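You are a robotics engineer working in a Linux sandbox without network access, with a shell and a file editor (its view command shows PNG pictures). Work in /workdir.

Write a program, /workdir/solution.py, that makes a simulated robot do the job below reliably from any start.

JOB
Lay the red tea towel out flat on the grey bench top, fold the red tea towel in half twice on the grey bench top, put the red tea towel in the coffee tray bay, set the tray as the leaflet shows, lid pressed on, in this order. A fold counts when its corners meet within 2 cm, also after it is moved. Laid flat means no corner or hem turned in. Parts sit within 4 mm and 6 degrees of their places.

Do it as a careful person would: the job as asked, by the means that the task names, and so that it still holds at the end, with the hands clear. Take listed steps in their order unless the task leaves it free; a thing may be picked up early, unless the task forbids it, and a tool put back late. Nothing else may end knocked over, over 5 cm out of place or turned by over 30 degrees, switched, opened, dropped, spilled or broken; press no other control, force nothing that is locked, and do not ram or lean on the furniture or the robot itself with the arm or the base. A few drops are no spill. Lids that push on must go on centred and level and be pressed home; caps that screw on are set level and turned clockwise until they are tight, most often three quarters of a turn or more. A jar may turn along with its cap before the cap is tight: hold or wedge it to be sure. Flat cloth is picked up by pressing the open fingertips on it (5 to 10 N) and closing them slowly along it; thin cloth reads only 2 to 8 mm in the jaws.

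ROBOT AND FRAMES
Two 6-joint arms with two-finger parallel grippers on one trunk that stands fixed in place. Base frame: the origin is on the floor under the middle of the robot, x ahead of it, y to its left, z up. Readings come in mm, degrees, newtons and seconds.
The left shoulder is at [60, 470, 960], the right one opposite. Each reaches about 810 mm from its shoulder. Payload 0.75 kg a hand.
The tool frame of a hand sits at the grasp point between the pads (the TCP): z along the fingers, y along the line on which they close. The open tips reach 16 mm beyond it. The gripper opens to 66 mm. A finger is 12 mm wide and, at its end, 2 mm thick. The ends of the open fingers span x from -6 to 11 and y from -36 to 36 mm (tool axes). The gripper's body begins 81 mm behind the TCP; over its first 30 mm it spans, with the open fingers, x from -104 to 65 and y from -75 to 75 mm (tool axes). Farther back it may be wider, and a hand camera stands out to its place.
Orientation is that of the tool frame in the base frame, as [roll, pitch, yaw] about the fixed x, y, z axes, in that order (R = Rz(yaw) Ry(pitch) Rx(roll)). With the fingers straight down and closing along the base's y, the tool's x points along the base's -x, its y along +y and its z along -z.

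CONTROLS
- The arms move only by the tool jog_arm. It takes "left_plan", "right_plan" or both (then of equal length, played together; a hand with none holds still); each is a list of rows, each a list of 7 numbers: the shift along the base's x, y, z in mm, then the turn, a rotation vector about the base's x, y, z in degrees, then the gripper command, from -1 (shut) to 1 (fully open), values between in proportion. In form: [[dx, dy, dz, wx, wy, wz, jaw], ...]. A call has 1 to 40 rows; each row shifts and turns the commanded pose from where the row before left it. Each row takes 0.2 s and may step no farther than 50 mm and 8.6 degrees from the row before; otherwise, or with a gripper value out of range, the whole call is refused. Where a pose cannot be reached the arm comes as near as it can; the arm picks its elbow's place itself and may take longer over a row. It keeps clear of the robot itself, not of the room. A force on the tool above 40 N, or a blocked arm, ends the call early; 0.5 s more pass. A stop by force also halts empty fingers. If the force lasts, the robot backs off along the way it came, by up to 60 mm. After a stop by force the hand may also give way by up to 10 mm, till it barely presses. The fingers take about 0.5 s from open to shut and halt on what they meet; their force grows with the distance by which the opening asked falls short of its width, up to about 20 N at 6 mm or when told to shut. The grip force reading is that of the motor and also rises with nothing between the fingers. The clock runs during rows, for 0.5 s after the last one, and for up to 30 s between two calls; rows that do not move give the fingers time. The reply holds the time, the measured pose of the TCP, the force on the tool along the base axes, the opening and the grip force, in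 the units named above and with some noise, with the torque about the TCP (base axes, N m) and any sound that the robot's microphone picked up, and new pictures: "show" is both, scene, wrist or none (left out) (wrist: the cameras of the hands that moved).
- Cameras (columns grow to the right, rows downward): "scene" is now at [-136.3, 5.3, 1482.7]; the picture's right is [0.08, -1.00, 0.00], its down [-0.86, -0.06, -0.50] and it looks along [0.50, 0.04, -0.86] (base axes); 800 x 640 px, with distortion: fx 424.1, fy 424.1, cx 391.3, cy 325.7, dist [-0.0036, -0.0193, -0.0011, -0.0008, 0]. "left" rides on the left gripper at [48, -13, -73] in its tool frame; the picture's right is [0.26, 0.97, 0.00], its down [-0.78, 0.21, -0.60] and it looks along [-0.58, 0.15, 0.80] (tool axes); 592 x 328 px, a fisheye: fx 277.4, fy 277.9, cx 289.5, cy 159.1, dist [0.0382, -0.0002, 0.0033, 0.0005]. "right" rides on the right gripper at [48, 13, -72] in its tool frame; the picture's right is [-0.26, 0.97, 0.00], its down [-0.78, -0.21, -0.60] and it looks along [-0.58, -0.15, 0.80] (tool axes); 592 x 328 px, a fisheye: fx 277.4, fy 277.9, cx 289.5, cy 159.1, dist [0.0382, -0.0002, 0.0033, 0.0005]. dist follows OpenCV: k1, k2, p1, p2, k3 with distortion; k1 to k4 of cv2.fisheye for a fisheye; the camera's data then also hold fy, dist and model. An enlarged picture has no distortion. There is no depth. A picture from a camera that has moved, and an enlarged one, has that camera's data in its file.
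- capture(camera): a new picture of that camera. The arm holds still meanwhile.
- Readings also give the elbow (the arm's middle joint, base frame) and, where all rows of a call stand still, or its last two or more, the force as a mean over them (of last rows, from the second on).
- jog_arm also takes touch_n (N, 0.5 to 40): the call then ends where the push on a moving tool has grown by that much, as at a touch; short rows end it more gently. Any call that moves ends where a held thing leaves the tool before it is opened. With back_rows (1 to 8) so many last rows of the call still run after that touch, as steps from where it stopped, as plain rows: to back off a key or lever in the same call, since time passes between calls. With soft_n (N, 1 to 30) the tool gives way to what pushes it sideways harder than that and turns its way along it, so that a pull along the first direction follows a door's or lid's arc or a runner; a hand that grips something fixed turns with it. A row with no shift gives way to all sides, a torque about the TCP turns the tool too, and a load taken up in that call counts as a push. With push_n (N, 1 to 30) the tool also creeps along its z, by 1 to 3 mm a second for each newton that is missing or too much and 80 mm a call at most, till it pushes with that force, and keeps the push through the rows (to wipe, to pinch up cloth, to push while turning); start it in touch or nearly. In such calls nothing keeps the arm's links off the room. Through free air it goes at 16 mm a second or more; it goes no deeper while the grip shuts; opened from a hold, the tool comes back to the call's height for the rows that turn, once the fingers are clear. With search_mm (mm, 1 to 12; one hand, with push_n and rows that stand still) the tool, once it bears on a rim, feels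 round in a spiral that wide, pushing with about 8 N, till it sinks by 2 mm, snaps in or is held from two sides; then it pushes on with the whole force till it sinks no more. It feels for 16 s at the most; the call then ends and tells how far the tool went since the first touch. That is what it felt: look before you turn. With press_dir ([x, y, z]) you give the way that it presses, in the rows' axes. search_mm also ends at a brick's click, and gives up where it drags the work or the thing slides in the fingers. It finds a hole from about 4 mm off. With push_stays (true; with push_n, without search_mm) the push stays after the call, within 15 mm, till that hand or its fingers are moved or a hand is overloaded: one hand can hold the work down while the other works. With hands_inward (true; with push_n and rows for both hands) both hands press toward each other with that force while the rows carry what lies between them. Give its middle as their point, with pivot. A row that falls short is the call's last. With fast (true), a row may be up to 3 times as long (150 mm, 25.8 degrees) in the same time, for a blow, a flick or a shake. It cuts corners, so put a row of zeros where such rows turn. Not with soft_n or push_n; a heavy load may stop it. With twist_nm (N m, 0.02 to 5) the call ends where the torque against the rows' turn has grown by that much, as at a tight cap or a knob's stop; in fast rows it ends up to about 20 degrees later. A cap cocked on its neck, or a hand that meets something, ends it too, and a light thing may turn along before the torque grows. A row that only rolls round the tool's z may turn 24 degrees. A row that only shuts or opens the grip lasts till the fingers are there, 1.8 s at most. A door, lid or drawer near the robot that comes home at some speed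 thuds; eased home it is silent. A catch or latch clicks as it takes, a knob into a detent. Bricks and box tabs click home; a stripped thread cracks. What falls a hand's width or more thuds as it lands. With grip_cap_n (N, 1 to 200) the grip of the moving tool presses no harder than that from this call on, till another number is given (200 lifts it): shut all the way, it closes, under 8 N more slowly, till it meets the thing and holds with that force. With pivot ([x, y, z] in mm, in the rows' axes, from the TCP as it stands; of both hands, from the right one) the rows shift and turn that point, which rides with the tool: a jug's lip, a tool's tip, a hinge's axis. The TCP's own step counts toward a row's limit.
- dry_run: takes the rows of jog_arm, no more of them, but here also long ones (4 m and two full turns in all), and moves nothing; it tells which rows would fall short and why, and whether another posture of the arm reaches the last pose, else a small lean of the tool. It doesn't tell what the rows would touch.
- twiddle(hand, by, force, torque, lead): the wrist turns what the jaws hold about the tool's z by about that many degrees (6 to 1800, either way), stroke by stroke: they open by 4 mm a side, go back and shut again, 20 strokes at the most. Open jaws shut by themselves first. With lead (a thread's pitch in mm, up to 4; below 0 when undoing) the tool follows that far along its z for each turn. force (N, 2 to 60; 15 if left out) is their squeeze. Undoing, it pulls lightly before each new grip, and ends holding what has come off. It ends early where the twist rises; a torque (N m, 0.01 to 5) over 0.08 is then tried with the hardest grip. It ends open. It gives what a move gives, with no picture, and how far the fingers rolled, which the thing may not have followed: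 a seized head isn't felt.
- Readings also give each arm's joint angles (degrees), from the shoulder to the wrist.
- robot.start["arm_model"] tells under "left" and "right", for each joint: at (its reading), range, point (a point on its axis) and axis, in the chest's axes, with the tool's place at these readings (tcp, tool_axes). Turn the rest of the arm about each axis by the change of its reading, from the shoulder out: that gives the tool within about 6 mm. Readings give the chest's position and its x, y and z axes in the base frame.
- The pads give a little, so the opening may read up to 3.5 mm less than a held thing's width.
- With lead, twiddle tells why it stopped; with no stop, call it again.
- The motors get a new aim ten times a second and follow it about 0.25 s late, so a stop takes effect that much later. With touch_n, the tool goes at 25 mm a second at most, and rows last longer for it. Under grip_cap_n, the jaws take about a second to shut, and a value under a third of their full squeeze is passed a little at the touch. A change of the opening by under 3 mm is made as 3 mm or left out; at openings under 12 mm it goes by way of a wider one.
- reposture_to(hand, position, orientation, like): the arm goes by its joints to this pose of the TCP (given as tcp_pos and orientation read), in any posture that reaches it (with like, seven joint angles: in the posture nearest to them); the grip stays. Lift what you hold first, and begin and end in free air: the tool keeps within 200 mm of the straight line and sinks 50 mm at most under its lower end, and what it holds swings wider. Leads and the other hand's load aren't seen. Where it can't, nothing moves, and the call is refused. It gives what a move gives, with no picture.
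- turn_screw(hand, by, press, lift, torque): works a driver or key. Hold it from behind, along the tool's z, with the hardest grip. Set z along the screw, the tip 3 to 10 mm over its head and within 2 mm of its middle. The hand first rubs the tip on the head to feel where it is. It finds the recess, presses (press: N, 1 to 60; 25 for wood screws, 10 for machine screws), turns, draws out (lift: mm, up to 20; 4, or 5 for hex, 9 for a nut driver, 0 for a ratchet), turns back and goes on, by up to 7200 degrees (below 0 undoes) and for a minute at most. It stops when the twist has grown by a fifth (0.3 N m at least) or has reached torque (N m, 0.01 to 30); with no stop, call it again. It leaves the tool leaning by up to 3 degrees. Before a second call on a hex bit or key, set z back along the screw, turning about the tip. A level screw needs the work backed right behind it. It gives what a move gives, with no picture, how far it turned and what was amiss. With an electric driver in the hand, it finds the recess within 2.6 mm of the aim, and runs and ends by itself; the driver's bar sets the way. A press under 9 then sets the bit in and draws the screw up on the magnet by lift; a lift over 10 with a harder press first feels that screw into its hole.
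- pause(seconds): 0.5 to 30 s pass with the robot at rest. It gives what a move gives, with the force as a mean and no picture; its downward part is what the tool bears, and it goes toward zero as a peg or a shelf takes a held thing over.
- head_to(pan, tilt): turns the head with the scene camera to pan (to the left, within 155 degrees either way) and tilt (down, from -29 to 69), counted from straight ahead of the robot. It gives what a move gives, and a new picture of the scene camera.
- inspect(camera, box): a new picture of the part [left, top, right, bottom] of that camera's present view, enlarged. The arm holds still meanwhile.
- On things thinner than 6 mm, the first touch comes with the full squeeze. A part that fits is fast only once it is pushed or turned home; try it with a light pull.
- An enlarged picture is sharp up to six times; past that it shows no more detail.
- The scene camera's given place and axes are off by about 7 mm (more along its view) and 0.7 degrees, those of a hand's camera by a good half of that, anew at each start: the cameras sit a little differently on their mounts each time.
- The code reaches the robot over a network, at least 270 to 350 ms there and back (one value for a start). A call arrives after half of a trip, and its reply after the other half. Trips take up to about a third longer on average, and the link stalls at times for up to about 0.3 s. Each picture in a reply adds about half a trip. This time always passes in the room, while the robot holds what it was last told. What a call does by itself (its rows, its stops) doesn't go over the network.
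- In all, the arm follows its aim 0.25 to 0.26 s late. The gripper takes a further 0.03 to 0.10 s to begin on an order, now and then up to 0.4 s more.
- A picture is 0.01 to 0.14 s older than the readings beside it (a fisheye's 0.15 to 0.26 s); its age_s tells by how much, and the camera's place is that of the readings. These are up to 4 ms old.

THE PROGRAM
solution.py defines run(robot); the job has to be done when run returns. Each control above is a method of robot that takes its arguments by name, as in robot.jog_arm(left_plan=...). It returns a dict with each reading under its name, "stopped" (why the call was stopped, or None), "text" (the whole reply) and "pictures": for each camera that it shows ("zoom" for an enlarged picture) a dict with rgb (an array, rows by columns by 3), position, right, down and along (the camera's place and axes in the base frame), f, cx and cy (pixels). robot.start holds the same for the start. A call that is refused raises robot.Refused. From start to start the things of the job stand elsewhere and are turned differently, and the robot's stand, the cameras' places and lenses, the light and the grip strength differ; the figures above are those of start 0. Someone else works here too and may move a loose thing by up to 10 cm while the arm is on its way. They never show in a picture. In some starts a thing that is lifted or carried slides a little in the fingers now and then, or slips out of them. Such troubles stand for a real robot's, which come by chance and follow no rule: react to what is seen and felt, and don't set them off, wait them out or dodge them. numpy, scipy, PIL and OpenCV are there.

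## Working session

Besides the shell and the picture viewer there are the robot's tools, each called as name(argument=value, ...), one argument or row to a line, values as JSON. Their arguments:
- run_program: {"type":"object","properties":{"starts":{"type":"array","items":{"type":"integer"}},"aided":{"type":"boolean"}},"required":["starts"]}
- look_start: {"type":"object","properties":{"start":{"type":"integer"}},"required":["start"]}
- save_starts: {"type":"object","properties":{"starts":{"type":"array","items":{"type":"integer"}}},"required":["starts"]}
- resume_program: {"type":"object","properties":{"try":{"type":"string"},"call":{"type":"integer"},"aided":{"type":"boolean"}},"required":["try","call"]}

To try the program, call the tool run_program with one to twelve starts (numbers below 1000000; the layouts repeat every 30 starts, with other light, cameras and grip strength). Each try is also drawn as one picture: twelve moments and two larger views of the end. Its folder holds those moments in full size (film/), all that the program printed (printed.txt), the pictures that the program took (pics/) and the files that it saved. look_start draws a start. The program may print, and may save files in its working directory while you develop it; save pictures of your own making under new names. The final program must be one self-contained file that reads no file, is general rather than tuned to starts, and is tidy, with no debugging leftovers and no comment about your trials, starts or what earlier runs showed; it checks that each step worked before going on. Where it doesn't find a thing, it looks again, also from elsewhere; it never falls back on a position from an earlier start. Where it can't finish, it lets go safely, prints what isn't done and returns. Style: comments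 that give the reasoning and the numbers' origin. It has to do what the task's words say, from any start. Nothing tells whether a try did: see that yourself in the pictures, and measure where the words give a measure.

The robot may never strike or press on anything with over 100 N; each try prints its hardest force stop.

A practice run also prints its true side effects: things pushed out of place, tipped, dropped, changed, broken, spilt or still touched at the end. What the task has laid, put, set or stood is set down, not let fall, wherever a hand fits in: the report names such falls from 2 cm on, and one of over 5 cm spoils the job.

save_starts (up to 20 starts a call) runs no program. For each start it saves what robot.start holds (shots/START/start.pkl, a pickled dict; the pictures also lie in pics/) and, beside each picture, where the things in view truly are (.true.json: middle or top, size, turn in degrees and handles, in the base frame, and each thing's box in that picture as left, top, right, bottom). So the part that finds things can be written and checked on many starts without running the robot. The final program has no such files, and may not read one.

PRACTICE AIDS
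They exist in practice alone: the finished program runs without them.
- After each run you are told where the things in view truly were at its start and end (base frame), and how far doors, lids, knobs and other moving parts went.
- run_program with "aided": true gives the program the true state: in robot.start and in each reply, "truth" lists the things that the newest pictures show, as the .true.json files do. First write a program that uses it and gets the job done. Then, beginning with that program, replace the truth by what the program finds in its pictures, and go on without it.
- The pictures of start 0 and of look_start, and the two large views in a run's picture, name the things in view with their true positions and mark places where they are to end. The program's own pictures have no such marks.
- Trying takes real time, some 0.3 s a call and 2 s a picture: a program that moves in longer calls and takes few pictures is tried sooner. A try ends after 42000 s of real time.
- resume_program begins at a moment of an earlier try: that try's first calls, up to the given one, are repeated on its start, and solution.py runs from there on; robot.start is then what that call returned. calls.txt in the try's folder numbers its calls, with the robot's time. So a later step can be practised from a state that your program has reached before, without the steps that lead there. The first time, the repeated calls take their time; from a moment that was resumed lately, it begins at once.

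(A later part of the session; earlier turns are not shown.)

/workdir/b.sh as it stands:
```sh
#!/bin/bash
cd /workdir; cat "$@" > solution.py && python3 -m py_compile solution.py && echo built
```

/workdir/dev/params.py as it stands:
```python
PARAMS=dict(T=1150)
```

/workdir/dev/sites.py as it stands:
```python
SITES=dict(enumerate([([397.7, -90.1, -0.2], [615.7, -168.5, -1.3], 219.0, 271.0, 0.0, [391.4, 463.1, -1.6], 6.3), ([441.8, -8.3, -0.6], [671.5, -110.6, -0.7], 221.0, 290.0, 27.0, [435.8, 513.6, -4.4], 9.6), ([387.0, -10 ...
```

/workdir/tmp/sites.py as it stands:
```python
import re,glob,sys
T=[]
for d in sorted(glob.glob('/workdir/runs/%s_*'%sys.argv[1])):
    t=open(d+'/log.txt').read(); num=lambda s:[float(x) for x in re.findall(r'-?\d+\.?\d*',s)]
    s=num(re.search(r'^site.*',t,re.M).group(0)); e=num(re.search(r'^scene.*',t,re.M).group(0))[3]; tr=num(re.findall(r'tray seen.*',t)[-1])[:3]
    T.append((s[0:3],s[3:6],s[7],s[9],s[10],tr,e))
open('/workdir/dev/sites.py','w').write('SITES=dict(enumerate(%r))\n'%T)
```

```bash
cd /workdir && wc -l dev/*.py && cat bp.sh && cat dev/core.py
```

```text
   282 dev/cloth.py
   228 dev/cloth_136.py
   236 dev/cloth_163.py
   229 dev/cloth_164.py
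   259 dev/cloth_165.py
   392 dev/core.py
   311 dev/crock.py
    94 dev/dbg.py
     6 dev/e.py
     7 dev/e1.py
     8 dev/e10.py
    18 dev/e11.py
     4 dev/e12.py
    25 dev/e13.py
    33 dev/e14.py
    12 dev/e15.py
    27 dev/e16.py
    30 dev/e17.py
    15 dev/e18.py
     9 dev/e2.py
    12 dev/e3.py
     9 dev/e4.py
     4 dev/e5.py
    11 dev/e6.py
     9 dev/e7.py
    22 dev/e8.py
     9 dev/e9.py
    13 dev/e_play.py
    10 dev/e_x.py
   150 dev/fit.py
   259 dev/fold.py
   204 dev/fold_136.py
   205 dev/fold_163.py
   205 dev/fold_165.py
   204 dev/fold_flip.py
   182 dev/fold_margin.py
   203 dev/fold_tent.py
   155 dev/lay.py
   163 dev/lib0.py
    21 dev/m1.py
    27 dev/m2.py
    16 dev/m3.py
    22 dev/m4.py
     1 dev/params.py
    86 dev/pinch.py
   305 dev/see.py
     1 dev/sites.py
   277 dev/spread.py
   215 dev/spread_164.py
   236 dev/spread_165.py
   115 dev/things.py
   169 dev/towel.py
   150 dev/towel_old.py
    46 dev/vis.py
     5 dev/wrap.py
  5946 total
cd /workdir; echo "PARAMS=dict($2)" > dev/params.py; ./b.sh dev/core.py dev/fit.py dev/things.py dev/see.py dev/cloth.py dev/spread.py dev/fold.py dev/crock.py dev/dbg.py dev/sites.py dev/params.py dev/$1.py dev/wrap.py
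import copy

import cv2
import numpy as np
from scipy import ndimage
from scipy.optimize import least_squares, linear_sum_assignment
from scipy.spatial import cKDTree
from scipy.spatial.transform import Rotation

# ---------------------------------------------------------------------------
# Geometry (mm, degrees, base frame)
# ---------------------------------------------------------------------------

UP = np.array([0.0, 0.0, 1.0])


def vec(*a):
    return np.array(a, float)


def unit(v):
    v = np.asarray(v, float)
    return v / (np.linalg.norm(v) + 1e-12)


def flat(v):
    return vec(v[0], v[1], 0)


def at_height(p, z):
    return vec(p[0], p[1], z)


def dist(a, b):
    """Distance as seen from above."""
    return float(np.hypot(a[0] - b[0], a[1] - b[1]))


def heading(v):
    return float(np.degrees(np.arctan2(v[1], v[0])))


def toward(deg):
    return vec(np.cos(np.radians(deg)), np.sin(np.radians(deg)), 0)


def wrap(deg):
    return (deg + 180) % 360 - 180


def turn(axis, deg):
    return Rotation.from_rotvec(unit(axis) * deg, degrees=True).as_matrix()


def about_y(deg):
    return turn([0, 1, 0], deg)


def about_z(deg):
    return turn(UP, deg)


def rotation_vector(R):
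    return Rotation.from_matrix(R).as_rotvec(degrees=True)


def between(R0, R1, t):
    return Rotation.from_rotvec(rotation_vector(R1 @ R0.T) * t, degrees=True).as_matrix() @ R0


def down(camera_side):
    """Fingers straight down, the hand camera (tool x) toward the given heading."""
    return about_z(camera_side + 180) @ about_y(180)


def leaning(R, way, deg):
    """R with the fingertips swung toward the horizontal direction `way`."""
    return turn(np.cross(flat(way), UP), deg) @ R


# ---------------------------------------------------------------------------
# Cameras
# ---------------------------------------------------------------------------

class View:
    """One picture with the geometry of the camera that took it."""

    def __init__(self, pic):
        self.rgb = np.ascontiguousarray(pic["rgb"])
        self.position = np.array(pic["position"], float)
        self.axes = np.column_stack([pic["right"], pic["down"], pic["along"]]).astype(float)
        self.f = vec(pic["f"], pic.get("fy", pic["f"]))
        self.centre = vec(pic["cx"], pic["cy"])
        self.k = np.array(pic.get("dist", np.zeros(5)), float)
        self.fisheye = pic.get("model") == "fisheye"

    def corrected(self, error):
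        """The same picture from a camera shifted (mm) and turned (degrees) about its own axes."""
        view = copy.copy(self)
        view.position = self.position + self.axes @ error[:3]
        view.axes = self.axes @ Rotation.from_rotvec(error[3:], degrees=True).as_matrix()
        return view

    def _bend(self, xy):
        x, y = xy[..., 0], xy[..., 1]
        k1, k2, p1, p2, k3 = self.k
        r2 = x * x + y * y
        s = 1 + r2 * (k1 + r2 * (k2 + r2 * k3))
        return np.stack([x * s + 2 * p1 * x * y + p2 * (r2 + 2 * x * x),
                         y * s + p1 * (r2 + 2 * y * y) + 2 * p2 * x * y], -1)

    def _spread(self, t):
        return 1 + sum(k * t ** (2 * i + 2) for i, k in enumerate(self.k))

    def pixel(self, points):
        d = (np.asarray(points, float) - self.position) @ self.axes
        if self.fisheye:
            r = np.hypot(d[..., 0], d[..., 1]) + 1e-9
            t = np.arctan2(r, d[..., 2])
            xy = d[..., :2] * (t * self._spread(t) / r)[..., None]
        else:
            xy = self._bend(d[..., :2] / np.maximum(d[..., 2:], 1e-3))
        return self.centre + self.f * xy

    def ray(self, uv):
        seen = (np.asarray(uv, float) - self.centre) / self.f
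        if self.fisheye:
            r = np.linalg.norm(seen, axis=-1, keepdims=True) + 1e-9
            t = r
            for _ in range(6):
                t = r / self._spread(t)
            d = np.concatenate([seen / r * np.sin(t), np.cos(t)], -1)
        else:
            xy = seen
            for _ in range(6):
                xy = xy + seen - self._bend(xy)
            d = np.concatenate([xy, np.ones_like(xy[..., :1])], -1)
            d /= np.linalg.norm(d, axis=-1, keepdims=True)
        return d @ self.axes.T

    def on_level(self, uv, z):
        d = self.ray(uv)
        return self.position + d * ((z - self.position[2]) / np.minimum(d[..., 2], -1e-3))[..., None]


# ---------------------------------------------------------------------------
# Arms
# ---------------------------------------------------------------------------

# Link lengths and the upper arm's crank, as robot.start["arm_model"] gives them.
UPPER_ARM, FOREARM, HAND, CRANK = 305.9, 300.0, 200.0, 11.31
TIP = 16.0          # the fingertips reach this far beyond the TCP
TIPS = vec(4, 0, TIP)
# Outline of a finger's end as its camera sees it (tool axes, y from the jaw's face), measured in a hand picture.
FINGER = np.array([[13.2, 8.5, -4], [9, 1, TIP], [9, 0.3, TIP], [-1, 0.3, TIP], [-5.4, 0.3, -9]])
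FULL_WIDTH = 66.0
# Half the play that friction leaves between aim and reading in waist, shoulder and elbow.
PLAY = vec(0.25, 0.58, 0.48)
# The joints' stiffness in N mm per degree, which matches how the force grows when the hand presses.
STIFFNESS = vec(750, 4600, 4000, 175, 650, 175)


class Arm:
    """One arm. Every move is planned from the measured pose, with the joints' play taken up."""

    def __init__(self, bot, name):
        self.bot, self.name = bot, name
        self.side = 1 if name == "left" else -1
        self.shoulder = vec(60, 470 * self.side, 960)
        self.slack = np.zeros(3)    # the side of its play on which each joint rests, -1 to 1
        self.strain = np.zeros(6)   # how far each joint's command lies beyond it while the hand bears on something
        self.jaw = 1.0 if self.width > 30 else -1.0
        self.camera_error = np.zeros(6)

    p = property(lambda self: np.array(self.bot.now[self.name + "_tcp_pos"], float))
    R = property(lambda self: Rotation.from_euler("xyz", self.bot.now[self.name + "_orientation"], degrees=True).as_matrix())
    tips = property(lambda self: self.p + self.R @ TIPS)
    width = property(lambda self: self.bot.now[self.name + "_gripper_width"])
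    force = property(lambda self: np.array(self.bot.now[self.name + "_ft_force"], float))

    def bearing(self, p):
        return heading(flat(p) - self.shoulder)

    def radial(self, p, pitch, roll=0):
        """The tool in the arm's own plane: pitch 0 is level, 90 down; roll 0 has the camera below."""
        return about_z(self.bearing(p)) @ about_y(90 + pitch) @ about_z(roll)

    def joints(self, p, R):
        """Waist, shoulder, elbow, forearm roll, wrist pitch and wrist roll for a pose."""
        w = p - HAND * R[:, 2] - self.shoulder
        d = min(np.linalg.norm(w), UPPER_ARM + FOREARM - 0.01)
        lift = np.degrees(np.arccos((UPPER_ARM ** 2 + d * d - FOREARM ** 2) / (2 * UPPER_ARM * d)))
        bend = np.degrees(np.arccos((d * d - UPPER_ARM ** 2 - FOREARM ** 2) / (2 * UPPER_ARM * FOREARM)))
        waist = heading(w)
        shoulder = np.degrees(np.arctan2(np.hypot(w[0], w[1]), w[2])) - lift - CRANK
        M = (about_z(waist) @ about_y(shoulder + bend + CRANK)).T @ R
        pitch, roll = np.degrees(np.arccos(np.clip(M[2, 2], -1, 1))), heading(M[:, 2])
        N = (about_z(roll) @ about_y(pitch)).T @ M
        return vec(waist, shoulder, bend + CRANK, roll, pitch, heading(N[:, 0]))

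    def pose(self, q):
        waist = about_z(q[0])
        fore = waist @ about_y(q[1] + q[2])
        R = fore @ about_z(q[3]) @ about_y(q[4]) @ about_z(q[5])
        upper = waist @ about_y(q[1] + CRANK)
        return self.shoulder + UPPER_ARM * upper[:, 2] + FOREARM * fore[:, 2] + HAND * R[:, 2], R

    def reaches(self, p, R):
        """True with a few degrees in hand at the shoulder (70), elbow and wrist (126, 175) limits."""
        q = self.joints(p, R)
        return q[1] < 66 and q[2] > 28 and abs(q[3]) < 168 and 8 < q[4] < 121 and abs(q[5]) < 168

    def _aim(self, p, R):
        """The command that brings the arm to rest at a pose, given its sag and its play."""
        q = self.joints(p, R) + self.strain
        q[:3] += vec(0, -0.0022 * dist(p, self.shoulder), -0.5) + PLAY * self.slack
        return self.pose(q)

    def aims(self, way):
        """Commands for the present pose and for each (p, R) of a way."""
        p0, R0 = self.p, self.R
        out = [self._aim(p0, R0)]
        self.strain = np.zeros(6)
        for p, R in way:
            p, R = np.asarray(p, float), R0 if R is None else R
            t = 1 - min(1.0, 15 / (np.linalg.norm(p - p0) + 1e-6))
            change = (self.joints(p, R) - self.joints(p0 + (p - p0) * t, between(R0, R, t)))[:3]
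            self.slack = np.where(np.abs(change) > 0.09, np.sign(change), self.slack)
            out.append(self._aim(p, R))
            p0, R0 = p, R
        return out

    def arc(self, p, R, n=8, start=None):
        """Waypoints along which all joints turn evenly, so that the wrist never flips."""
        q0, q1 = self.joints(*(start or (self.p, self.R))), self.joints(p, R)
        return [self.pose(q0 + (q1 - q0) * t) for t in np.linspace(0, 1, n + 1)[1:]]

    def move(self, *way, **how):
        return self.bot.move({self: way}, **how)

    def go(self, p, R=None, **how):
        return self.move((p, R), **how)

    def bear(self, p, R, **how):
        """Aim at a pose below a surface: the soft arm then presses with 0.5 to 1.3 N for each mm."""
        reply = self.go(p, R, **how)
        if not reply["stopped"]:
            self.strain = self.joints(p, R) - self.joints(self.p, self.R)
        return reply

    def load(self, force):
        """Press with the fingertips by so much more. Each joint takes up just its share, so they do not skid."""
        q = self.joints(self.p, self.R)
        levers = np.array([(p + R @ TIPS - self.tips) / np.radians(0.1) for p, R in map(self.pose, q + 0.1 * np.eye(6))])
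        p0, R0 = self.pose(q + self.strain)
        self.strain = self.strain + levers @ force / STIFFNESS
        p1, R1 = self.pose(q + self.strain)
        if self.rows([[*(p1 - p0) / 3, *rotation_vector(R1 @ R0.T) / 3, self.jaw]] * 3 + still(self, 3))["stopped"]:
            self.strain = np.zeros(6)
        return self.strain.any()

    def settle(self, p, R, within=1.5, tries=4, **how):
        """Go to a pose and correct until the reading agrees with it."""
        for _ in range(tries):
            self.go(p, R, **how)
            if np.linalg.norm(self.p - p) < within:
                break

    def rows(self, rows, **options):
        return self.bot.rows({self: rows}, **options)

    def grip(self, width, **options):
        return self.rows([[0, 0, 0, 0, 0, 0, jaw_for(width)]], **options)

    def swing(self, p, R, **how):
        return self.move(*self.arc(p, R), **how)

    def look(self):
        return View(self.bot.call("capture", camera=self.name)["pictures"][self.name]).corrected(self.camera_error)

    def calibrate(self):
        """Find the open fingertips in the hand's picture and put its camera right by them.

        The fingers are dark, so this needs something lighter behind them; it tells whether that was so."""
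        view = View(self.bot.call("capture", camera=self.name)["pictures"][self.name])
        light = np.log(cv2.GaussianBlur(view.rgb.max(2).astype(np.float32), (0, 0), 0.7) + 10)
        points, seen, search = [], [], 26
        for side in (-1, 1):
            outline = self.p + ((FINGER + [0, self.width / 2, 0]) * [1, side, 1]) @ self.R.T
            uv = view.pixel(outline)
            left, top = origin = np.floor(uv.min(0)).astype(int) - 5
            columns, rows = np.ceil(uv.max(0)).astype(int) + 6 - origin
            edge = np.zeros((rows, columns), np.float32)
            for a, b in zip(uv[:-1], uv[1:]):
                outward = 1.5 * side * unit([a[1] - b[1], b[0] - a[0]])
                for point in np.linspace(a, b, 2 * int(np.linalg.norm(b - a)) + 2):
                    for sign in (1, -1):
                        edge[tuple(np.round(point + sign * outward - origin).astype(int)[::-1])] += sign
            window = light[top - search:top + rows + search, left - search:left + columns + search]
            _, contrast, _, at = cv2.minMaxLoc(cv2.matchTemplate(window, edge / edge.clip(0).sum(), cv2.TM_CCORR))
            if contrast < 0.4:
                return False
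            points.append(outline[2])
            seen.append(uv[2] + at - search)
        likely = vec(2.5, 2.5, 4, 0.35, 0.35, 0.35)     # the size of the mount's errors, as specified
        self.camera_error = least_squares(
            lambda e: np.concatenate([(view.corrected(e).pixel(points) - seen).ravel(), e / likely]), np.zeros(6)).x
        return True


def still(arm, n):
    return [[0, 0, 0, 0, 0, 0, arm.jaw]] * n


def jaw_for(width):
    return float(np.clip(2 * width / FULL_WIDTH - 1, -1, 1))


class Undone(Exception):
    """A step did not come out as it should."""


class Bot:
    """The robot with its latest readings."""

    def __init__(self, robot):
        self.robot = robot
        self.now = dict(robot.start)
        self.scene = self.facing = None
        self.scene_error = np.zeros(6)
        self.left, self.right = Arm(self, "left"), Arm(self, "right")

    clock = property(lambda self: self.now["clock"])

    def call(self, control, **arguments):
        reply = getattr(self.robot, control)(**arguments)
        self.now.update(reply)
        if "scene" in reply.get("pictures", {}):
            self.scene = View(reply["pictures"]["scene"]).corrected(self.scene_error)
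        return reply

    def rows(self, plans, **options):
        for arm, rows in plans.items():
            arm.jaw = rows[-1][6]
        return self.call("jog_arm", **{arm.name + "_plan": np.array(rows, float).tolist() for arm, rows in plans.items()},
                         **options)

    def move(self, ways, step=35, twist=7.5, width=None, **options):
        """Move one arm or both in step through their waypoints; `step` is mm per 0.2 s row."""
        aims = {arm: arm.aims(way) for arm, way in ways.items()}
        plans = {arm: [] for arm in ways}
        for i in range(len(next(iter(ways.values())))):
            legs = {arm: np.concatenate([a[i + 1][0] - a[i][0], rotation_vector(a[i + 1][1] @ a[i][1].T)])
                    for arm, a in aims.items()}
            n = int(np.ceil(max(max(np.linalg.norm(leg[:3]) / step, np.linalg.norm(leg[3:]) / twist, 1)
                                for leg in legs.values())))
            for arm, leg in legs.items():
                if width is not None:
                    arm.jaw = jaw_for(width)
                plans[arm] += [(leg / n).tolist() + [arm.jaw]] * n
        for first in range(0, len(next(iter(plans.values()))), 40):
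            reply = self.rows({arm: rows[first:first + 40] for arm, rows in plans.items()}, **options)
            if reply["stopped"]:
                break
        return reply

    def face(self, pan, tilt):
        if (pan, tilt) != self.facing:
            self.call("head_to", pan=pan, tilt=tilt)
            self.facing = pan, tilt

    def zoom(self, point, size):
        """An enlarged picture, `size` scene pixels wide, around a point."""
        rows, columns = self.scene.rgb.shape[:2]
        half = np.minimum(vec(size, 0.8 * size), vec(columns, rows)) / 2
        middle = np.clip(self.scene.pixel(point), half, vec(columns, rows) - half)
        box = [int(a) for a in (*(middle - half), *(middle + half))]
        return View(self.call("inspect", camera="scene", box=box)["pictures"]["zoom"]).corrected(self.scene_error)


def look_for(bot, name, pan, tilt, find):
    """What `find` returns with the head turned so. Where it finds nothing, the head looks again from either side."""
    for aside, lower in ((0, 0), (20, 4), (-20, -4)):
        bot.face(pan + aside, tilt + lower)
        try:
            found = find()
        except Undone:
            continue
        if found is not None:
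            bot.face(pan, tilt)
            return found
    raise Undone(name + " is not in sight")
```

```bash
cd /workdir && cat dev/crock.py
```

```text
# ---------------------------------------------------------------------------
# Setting the tray
# ---------------------------------------------------------------------------

# How far below its top the fingertips reach on each shape, its width there, and the opening that clears it.
GRIPS = {CUP: (25, 53, 66), POT: (25, 50, 66), FLASK: (23, 38, 60), LID: (12, 18, 40)}


def hand_balls(width):
    """Balls (x, y, z, radius) in tool axes that cover the fingers, the body, the camera and its housing."""
    fingers = [(4, side * (width / 2 + out), z, r) for side in (-1, 1)
               for out, z, r in ((1, 12, 4), (3, -4, 7), (7, -25, 11), (14, -50, 16))]
    return vec(*fingers, (0, 50, -100, 26), (0, -50, -100, 26), (52, 13, -78, 18), (-85, 0, -115, 32), (-45, 0, -110, 28))


def clearance(arm, p, R, width, items, leaflet):
    """The least gap between the hand and the crockery, the leaflet, or the robot's own platform and turntable."""
    balls = hand_balls(width)
    centres = p + balls[:, :3] @ R.T
    sheet = (centres - at_height(leaflet, BENCH)) @ about_z(leaflet[2])
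    gaps = [np.maximum(centres[:, 0] - PLATFORM[0], centres[:, 2] - PLATFORM[1]),
            np.hypot(*(centres - arm.shoulder)[:, :2].T) - 125,
            np.maximum(sheet @ np.cross(LEAFLET_SLOPE, vec(0, 1, 0)), abs(sheet[:, 1]) - 210)]
    for item in items:
        above = (centres - item.top) @ item.axis
        aside = np.linalg.norm(np.cross(centres - item.top, item.axis), axis=1) - item.shape.radius
        gaps.append(np.where(above > 0, np.hypot(above, aside.clip(0)), aside))
    return float((np.min(gaps, 0) - balls[:, 3]).min())


def grip_pose(item, side, lean):
    """The fingers on either side of a thing's top, leaning toward the camera's side so that it looks straight in."""
    R = turn(np.cross(UP, item.axis), item.tilt) @ leaning(down(side), toward(side), lean)
    half = GRIPS[item.shape][0] / 2
    return item.top - half * item.axis - R @ (TIPS - vec(0, 0, half)), R


def plan_grip(arm, item, goal, others, leaflet):
    """One lean for both taking and setting down, and the camera's side for each, leaving the most room."""
    def choices(thing, lean, width):
        for off in (-100, -80, -60, -40, -20, 20, 40, 60, 80, 100):
            side = arm.bearing(thing.top) + off
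            p, R = grip_pose(thing, side, lean)
            if all(arm.reaches(p + shift, R) for shift in (25 * toward(side - off), 70 * UP)):
                yield min(clearance(arm, p, R, width, others, leaflet), 9) - 0.01 * abs(off), side, off
    _, width, opening = GRIPS[item.shape]
    plans = [(take + put - 0.05 * abs(lean - 20) - (a * b < 0), lean, first, second)
             for lean in range(0, 41, 5) for puts in [list(choices(goal, lean, width + 9))]
             for take, first, a in choices(item, lean, opening) for put, second, b in puts]
    L('   plan',np.array(max(plans)) if plans else None)
    return max(plans)[1:] if plans else None


def take(bot, arm, item, side, lean):
    """Grip a piece of crockery. Returns it in tool axes, or None if it was not there or not caught."""
    _, width, opening = GRIPS[item.shape]
    p, R = grip_pose(item, side, lean)
    high = 65 * item.axis + 10 * toward(side)
    arm.move(*travel(arm, p + high, R, 900), width=FULL_WIDTH, step=45)
    arm.calibrate()
    edges = Edges(arm.look())
    poses = item.pose + lattice(range(-39, 40, 3), range(-39, 40, 3), (-10, 0, 10), [0], [0])
    first = max((Item(item.kind, pose).fitted(edges, [2, 2, 4, 3, 3], 1) for pose in peaks(item.shape.score(edges), poses, 5, 4, 2)),
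                key=lambda found: found.score)
    L('   first %.2f'%first.score,first.pose-item.pose,arm.camera_error); show(edges.view,first)
    if first.score < 0.25 or dist(first.top, item.top) > 35:
        return None
    # The hand's true lean is some degrees off its reading, so the thing seems to drift as the hand comes down.
    # Two looks measure that drift and tell where it will end.
    p, before = p + first.top - item.top, arm.p
    low = 27 if item.shape is LID else 33
    arm.settle(p + low * item.axis, R, within=2.5, step=12, width=opening)
    edges = Edges(arm.look())
    second = first.fitted(edges, [2.5, 2.5, 2.5, 3, 3], 3)
    L('   second %.2f'%second.score,second.pose-first.pose); show(edges.view,second)
    if second.score < 0.25:
        return None
    drift = np.clip(flat(second.top - first.top) / ((before - arm.p) @ item.axis), -0.1, 0.1)
    p = p + second.top - first.top + low * drift
    arm.settle(p + (low - 5) * item.axis, R, within=1.5, tries=2, step=8)
    if arm.go(p, R, step=6, touch_n=12)["stopped"] and arm.p[2] > p[2] + 6:
        arm.go(arm.p + 50 * UP, step=12)
        return None
    L('   at grip',arm.p-p); arm.look()
    arm.grip(width + 4)
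    arm.grip(0); st(arm,'gripped')
    if abs(arm.width - width) > 6:
        arm.grip(opening)
        arm.go(arm.p + 50 * UP, step=12)
        return None
    return [(item.top - grip_pose(item, side, lean)[0]) @ R, item.axis @ R]


class Sight:
    """Where a hand truly is among the things that the scene camera has mapped."""

    def __init__(self, arm):
        self.arm, self.offset, self.twist = arm, np.zeros(3), np.eye(3)
        self.sure = False

    p = property(lambda self: self.arm.p + self.offset)
    R = property(lambda self: self.twist @ self.arm.R)

    def _true(self, view):
        view = copy.copy(view)
        view.position, view.axes = self.p + self.twist @ (view.position - self.arm.p), self.twist @ view.axes
        return view

    def look(self, curves, centre):
        """Take a picture, match mapped curves to it, and return it with the camera's true pose."""
        taken = self.arm.look()
        edges = Edges(self._true(taken))
        doubt = vec(2, 2, 2, 0.6, 0.6, 0.6) if self.sure else vec(10, 10, 7, 2.5, 2.5, 2.5)

        def score(errors, blur):
            spin = Rotation.from_rotvec(errors[:, 3:], degrees=True).as_matrix()
            moved = (curves - centre) @ spin.swapaxes(1, 2)[:, None] + centre + errors[:, None, None, :3]
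            return edges.support(moved, blur) - 0.003 * ((errors / doubt) ** 2).sum(1)
        best = max((refine(score, np.zeros(6), doubt * reach, 8 * reach if not self.sure else 2) for reach in (0.25, 0.5, 1, 1, 1.5)[:2 if self.sure else 5]),
                   key=lambda r: r[1])
        for _ in range(5):
            best = max(best, refine(score, best[0], np.minimum(doubt, (2, 2, 5, 2, 2, 0.7)), 2), key=lambda r: r[1])
        error, merit = best
        back = Rotation.from_rotvec(-error[3:], degrees=True).as_matrix()
        self.offset, self.twist = centre + back @ (self.p - centre - error[:3]) - self.arm.p, back @ self.twist
        self.sure, edges.view = merit > 0.19, self._true(taken)
        L('   sight %.2f'%merit,self.offset,rotation_vector(self.twist))
        return edges

    def go(self, p, R, **how):
        self.arm.settle(p - self.offset, self.twist.T @ R, **how)


def lower(sight, foot, seat, entry):
    """Let a held piece down until it bears, and return how high its foot then is above the seat.

    Shoulder and elbow stick whenever they reverse, so they only ever go on down; the wrist steers."""
    arm, idle = sight.arm, 0.0
    for _ in range(30):
        error = seat - sight.p - sight.R @ foot
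        height, before = -error[2], arm.p[2]
        aside = 0.8 * flat(error) * (height > entry - 3)
        drop = 0 if height < entry + 7 and np.linalg.norm(aside) > 1 else 4
        lever = arm.R @ (foot + vec(0, 0, HAND))
        spin = np.cross(lever, aside) / (lever @ lever)
        arm.rows([[*(np.cross(spin, HAND * arm.R[:, 2]) - drop * UP), *np.degrees(spin), arm.jaw]] + still(arm, 1))
        sunk = before - arm.p[2]
        idle = 0 if sunk > 3 or height > entry + 5 else max(0, idle + drop - sunk)
        _t.append('%.0f:%.1f'%(height,np.linalg.norm(error[:2])))
        if idle > (5 if height < 3.5 else 9 if height > entry - 2 else 14) or arm.force[2] > 18:
            break
    arm.slack[1], arm.strain[1] = 1, np.degrees(idle / dist(arm.p, arm.shoulder))
    return (sight.p + sight.R @ foot - seat)[2]
_t=[]

def put(bot, sight, held, goal, side, lean, tray, others):
    """Carry the held piece over its place, line it up by both cameras, and lower it in. False if it was lost."""
    arm, shape = sight.arm, goal.shape
    depth, width, opening = GRIPS[shape]
    p, R = grip_pose(goal, side, lean)
    over = p[2] + max([TRAY_RIM] + [other.top[2] for other in others]) + 16 - goal.foot[2]
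    arm.move(*travel(arm, at_height(p, over), R, over), step=22, twist=6)
    inside = [other for other in others if min(dist(ring, other.foot) for ring in placed(RINGS, tray)) < 10]
    free = [edges for ring, edges in zip(RINGS, RING_EDGES) if all(dist(placed(ring, tray), other.foot) > 30 for other in inside)]
    curves = np.concatenate([placed(np.concatenate([TRAY_WALLS, TRAY_FOOT, *free]), tray)]
                            + [other.shape.outline(other.pose[None], sight.p + 80 * UP)[0] for other in inside])
    entry = 7 if shape is LID else RING_TOP - TRAY_FLOOR
    top, axis = held
    for attempt in range(7):
        if arm.width < width - 8:
            return False
        edges = sight.look(curves, goal.foot)
        item = goal.moved(sight.p + sight.R @ top, sight.R @ axis); g=item.pose
        item = max((item.fitted(edges, reach * vec(2.5, 2.5, 2.5, 3, 3)) for reach in (1, 2.5)), key=lambda one: one.score); show(edges.view,item,curves); h=item
        if attempt:
            aside = item.fitted(Edges(bot.zoom(item.top - 20 * UP, 110)), [1.2, 1.2, 1.2, 2, 2], 3)
            item = Item(item.kind, (item.pose + aside.pose) / 2); L('   hand %.2f scene %.2f'%(h.score,aside.score),h.pose-g,aside.pose-h.pose); tr(bot,item,goal)
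        top, axis = (item.top - sight.p) @ sight.R, item.axis @ sight.R
        R = turn(np.cross(item.axis, UP), item.tilt) @ sight.R
        p = goal.top - R @ top
        if not attempt:
            sight.go(at_height(p, sight.p[2]), R, tries=1, step=12)
        if not attempt or item.tilt > 1.5 or dist(item.foot, goal.foot) > 4:
            sight.go(p + (entry + 16) * UP, R, within=3, tries=2, step=12)
        if attempt:
            height = lower(sight, top - shape.height * axis, goal.foot + 2.2 * (attempt > 2) * toward(90 * attempt), entry)
            L(_n[0],'  down %.1f'%height,' '.join(_t)); _t.clear(); bot.call('capture',camera='scene'); tr(bot,goal.moved(sight.p + sight.R @ top, sight.R @ axis),goal)
            if height < (5.5 if shape is LID else 5):
                break
            arm.move((arm.p + 28 * UP, None), (arm.p + 18 * UP, None), step=8)
            sight.sure = attempt % 2 == 1 or shape is LID
    arm.grip(width + 10)
    arm.go(arm.p + (30 if shape is LID else 60) * UP, step=12)
    return True


def press_lid(sight, goal):
    """Press the knob with the shut fingertips: 25 N seat any lid, and the joints' friction takes about 7 more."""
    arm, R = sight.arm, sight.R
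    arm.grip(0)
    tip = min((vec(x, 0, TIP) for x in (0, 8)), key=lambda tip: (R @ tip)[2])
    sight.go(goal.top - R @ tip + 14 * UP, R, within=3, tries=2, step=8)
    h=lower(sight, tip, goal.top, 2); L('   touch %.1f'%h,' '.join(_t),arm.force); _t.clear()
    for _ in range(12):
        if not arm.load(-5 * UP + 0.8 * flat(goal.top - sight.p - sight.R @ tip)) or arm.force[2] > 33.5:
            break
    L('   press',sight.p+sight.R@tip-goal.top,arm.force); arm.bot.call('capture',camera='scene'); tr(arm.bot,goal,goal)
    arm.move((arm.p, None), (arm.p + 50 * UP, None), step=12)


def stand_clear(bot, arm):
    p = vec(300, 700 * arm.side, 1040)
    arm.move(*travel(arm, p, down(arm.bearing(p) + 90 * np.sign(wrap(heading(arm.R[:, 0]) - arm.bearing(arm.p)))), 930), step=48, twist=8.4)


def find_tray(bot, near):
    edges = Edges(bot.zoom(at_height(near, RING_TOP), 290))
    return search(edges, TRAY_EDGES, near + lattice(range(-112, 113, 7), range(-112, 113, 7), range(-12, 13, 3)), [4, 4, 1.5])


def calibrate_scene(bot, tray):
    """Put the scene camera right along its view, where its error is largest, by the tray's known size."""
    edges = Edges(bot.zoom(at_height(tray, RING_TOP), 260))
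    ray = unit(at_height(tray, RING_TOP) - edges.view.position)
    def score(poses, blur):
        return edges.support(placed(TRAY_EDGES, poses[:, :3]) - poses[:, 3, None, None, None] * ray, blur)
    pose, m = max((refine(score, [*tray, 0], [5, 5, 1, 12]) for _ in range(3)), key=lambda r: r[1])
    bot.scene_error[:3] += pose[3] * ray @ edges.view.axes; L('scene',pose,'%.2f'%m)
    return pose[:3]


def place_of(kind, ring, tray):
    """A piece as it is to stand in a ring; the lid's plug goes 7.8 mm into the pot."""
    height = SHAPES[kind].height + (POT.height - 7.8) * (kind == "lid")
    return Item(kind, [*placed(RINGS[ring] + height * UP, tray), 0, 0])


def sweep(arm, tray, kind):
    """Look for a piece from above with the hand's camera, for when others hide it from the head."""
    found = []
    for spot in tray[:2] + vec((-90, -290), (110, -290), (110, -420), (-90, -420), (0, -110)):
        side = arm.bearing(spot) + 60
        R = leaning(down(side), toward(side), 36)
        arm.move(*travel(arm, at_height(spot, 900) - 48 * R[:, 0] + 72 * R[:, 2], R, 900), width=FULL_WIDTH, step=45)
        found += [item for item in survey(arm.look(), spot, (150, 150), [kind]) if item.score > 0.35]
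    return found


def set_piece(bot, sight, goal, done, tray, leaflet, item, loose):
    """Move one piece to its place. Tells whether the hand got hold of it."""
    arm = sight.arm
    plan = plan_grip(arm, item, goal, loose + done, leaflet)
    held = plan and take(bot, arm, item, plan[1], plan[0])
    if held:
        if put(bot, sight, held, goal, plan[2], plan[0], tray, loose + done):
            if goal.shape is LID:
                press_lid(sight, goal)
        else: L('LOST'); bot.call('capture',camera='scene'); L([x for x in bot.now.get('truth',[]) if x['name'][:5] in ('espre','sugar','milk ')])
    stand_clear(bot, arm)
    return bool(held)


def seen_near(bot, guess):
    """The piece that the head sees close to where one is expected, or None."""
    edges = Edges(bot.zoom(guess.top - 20 * UP, 110))
    found = guess.fitted(edges, [3, 3, 1.5, 4, 4], 4); L('   seen %.2f'%found.score,found.pose-guess.pose); show(edges.view,found)
    return found if found.score > 0.3 and looks_like(guess.kind, edges.view, found.top) else None


def sits(item, goal):
    return item is not None and dist(item.top, goal.top) < 3.6 and item.tilt < 5


def set_tray(bot, tray, leaflet):
    arm = bot.right
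    stand_clear(bot, arm)
    bot.call("head_to", pan=-18, tilt=50)
    tray = calibrate_scene(bot, find_tray(bot, tray)[0])
    kinds, _ = read_leaflet(bot.zoom(placed(on_plan(BAY), leaflet), 130), leaflet)
    steps = [(kind, ring) for ring, kind in enumerate(kinds)]
    steps.insert(kinds.index("sugar pot") + 1, ("lid", kinds.index("sugar pot")))
    sight = Sight(arm)
    for count, (kind, ring) in enumerate(steps):
        item, vain = None, []
        for attempt in range(6):
            goal, done = place_of(kind, ring, tray), [place_of(*step, tray) for step in steps[:count]]
            middle = tray[:2] + (20, -250)
            items = survey(bot.zoom(at_height(middle, 780), 300), middle, (290, 250), SHAPES); L(_n[0],kind,'=====',tray,' '.join('%s%.2f'%(i.kind[:2],i.score) for i in items))
            items = [other for other in items if all(dist(other.top, set_.top) > 20 for set_ in done)]
            if item is None:
                fresh = lambda found: [one for one in found if one.kind == kind and all(dist(one.top, spot) > 20 for spot in vain)]
                item = min(fresh(items), key=lambda one: dist(one.top, goal.top) + 1000 * (one.score < 0.35), default=None)
                if item is not None:
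                    item = seen_near(bot, item) or item
                else:
                    item = max(fresh(one for one in sweep(arm, tray, kind) if all(dist(one.top, set_.top) > 35 for set_ in done)),
                               key=lambda one: one.score, default=None); L('   SWEEP',item and (item.score,item.pose))
            if item is None:
                vain = []
                stand_clear(bot, arm)
                continue
            sight.sure = kind == "lid" and attempt == 0
            if not set_piece(bot, sight, goal, done, tray, leaflet, item, [o for o in items if dist(o.top, item.top) > 25 and o.score > 0.35]):
                vain.append(item.top); L('   VAIN')
            tray = find_tray(bot, tray)[0]
            item = seen_near(bot, place_of(kind, ring, tray)); item and tr(bot,item,place_of(kind, ring, tray))
            if sits(item, place_of(kind, ring, tray)):
                break
        else:
            L('FAILED'); return
    L('ALL DONE')
```

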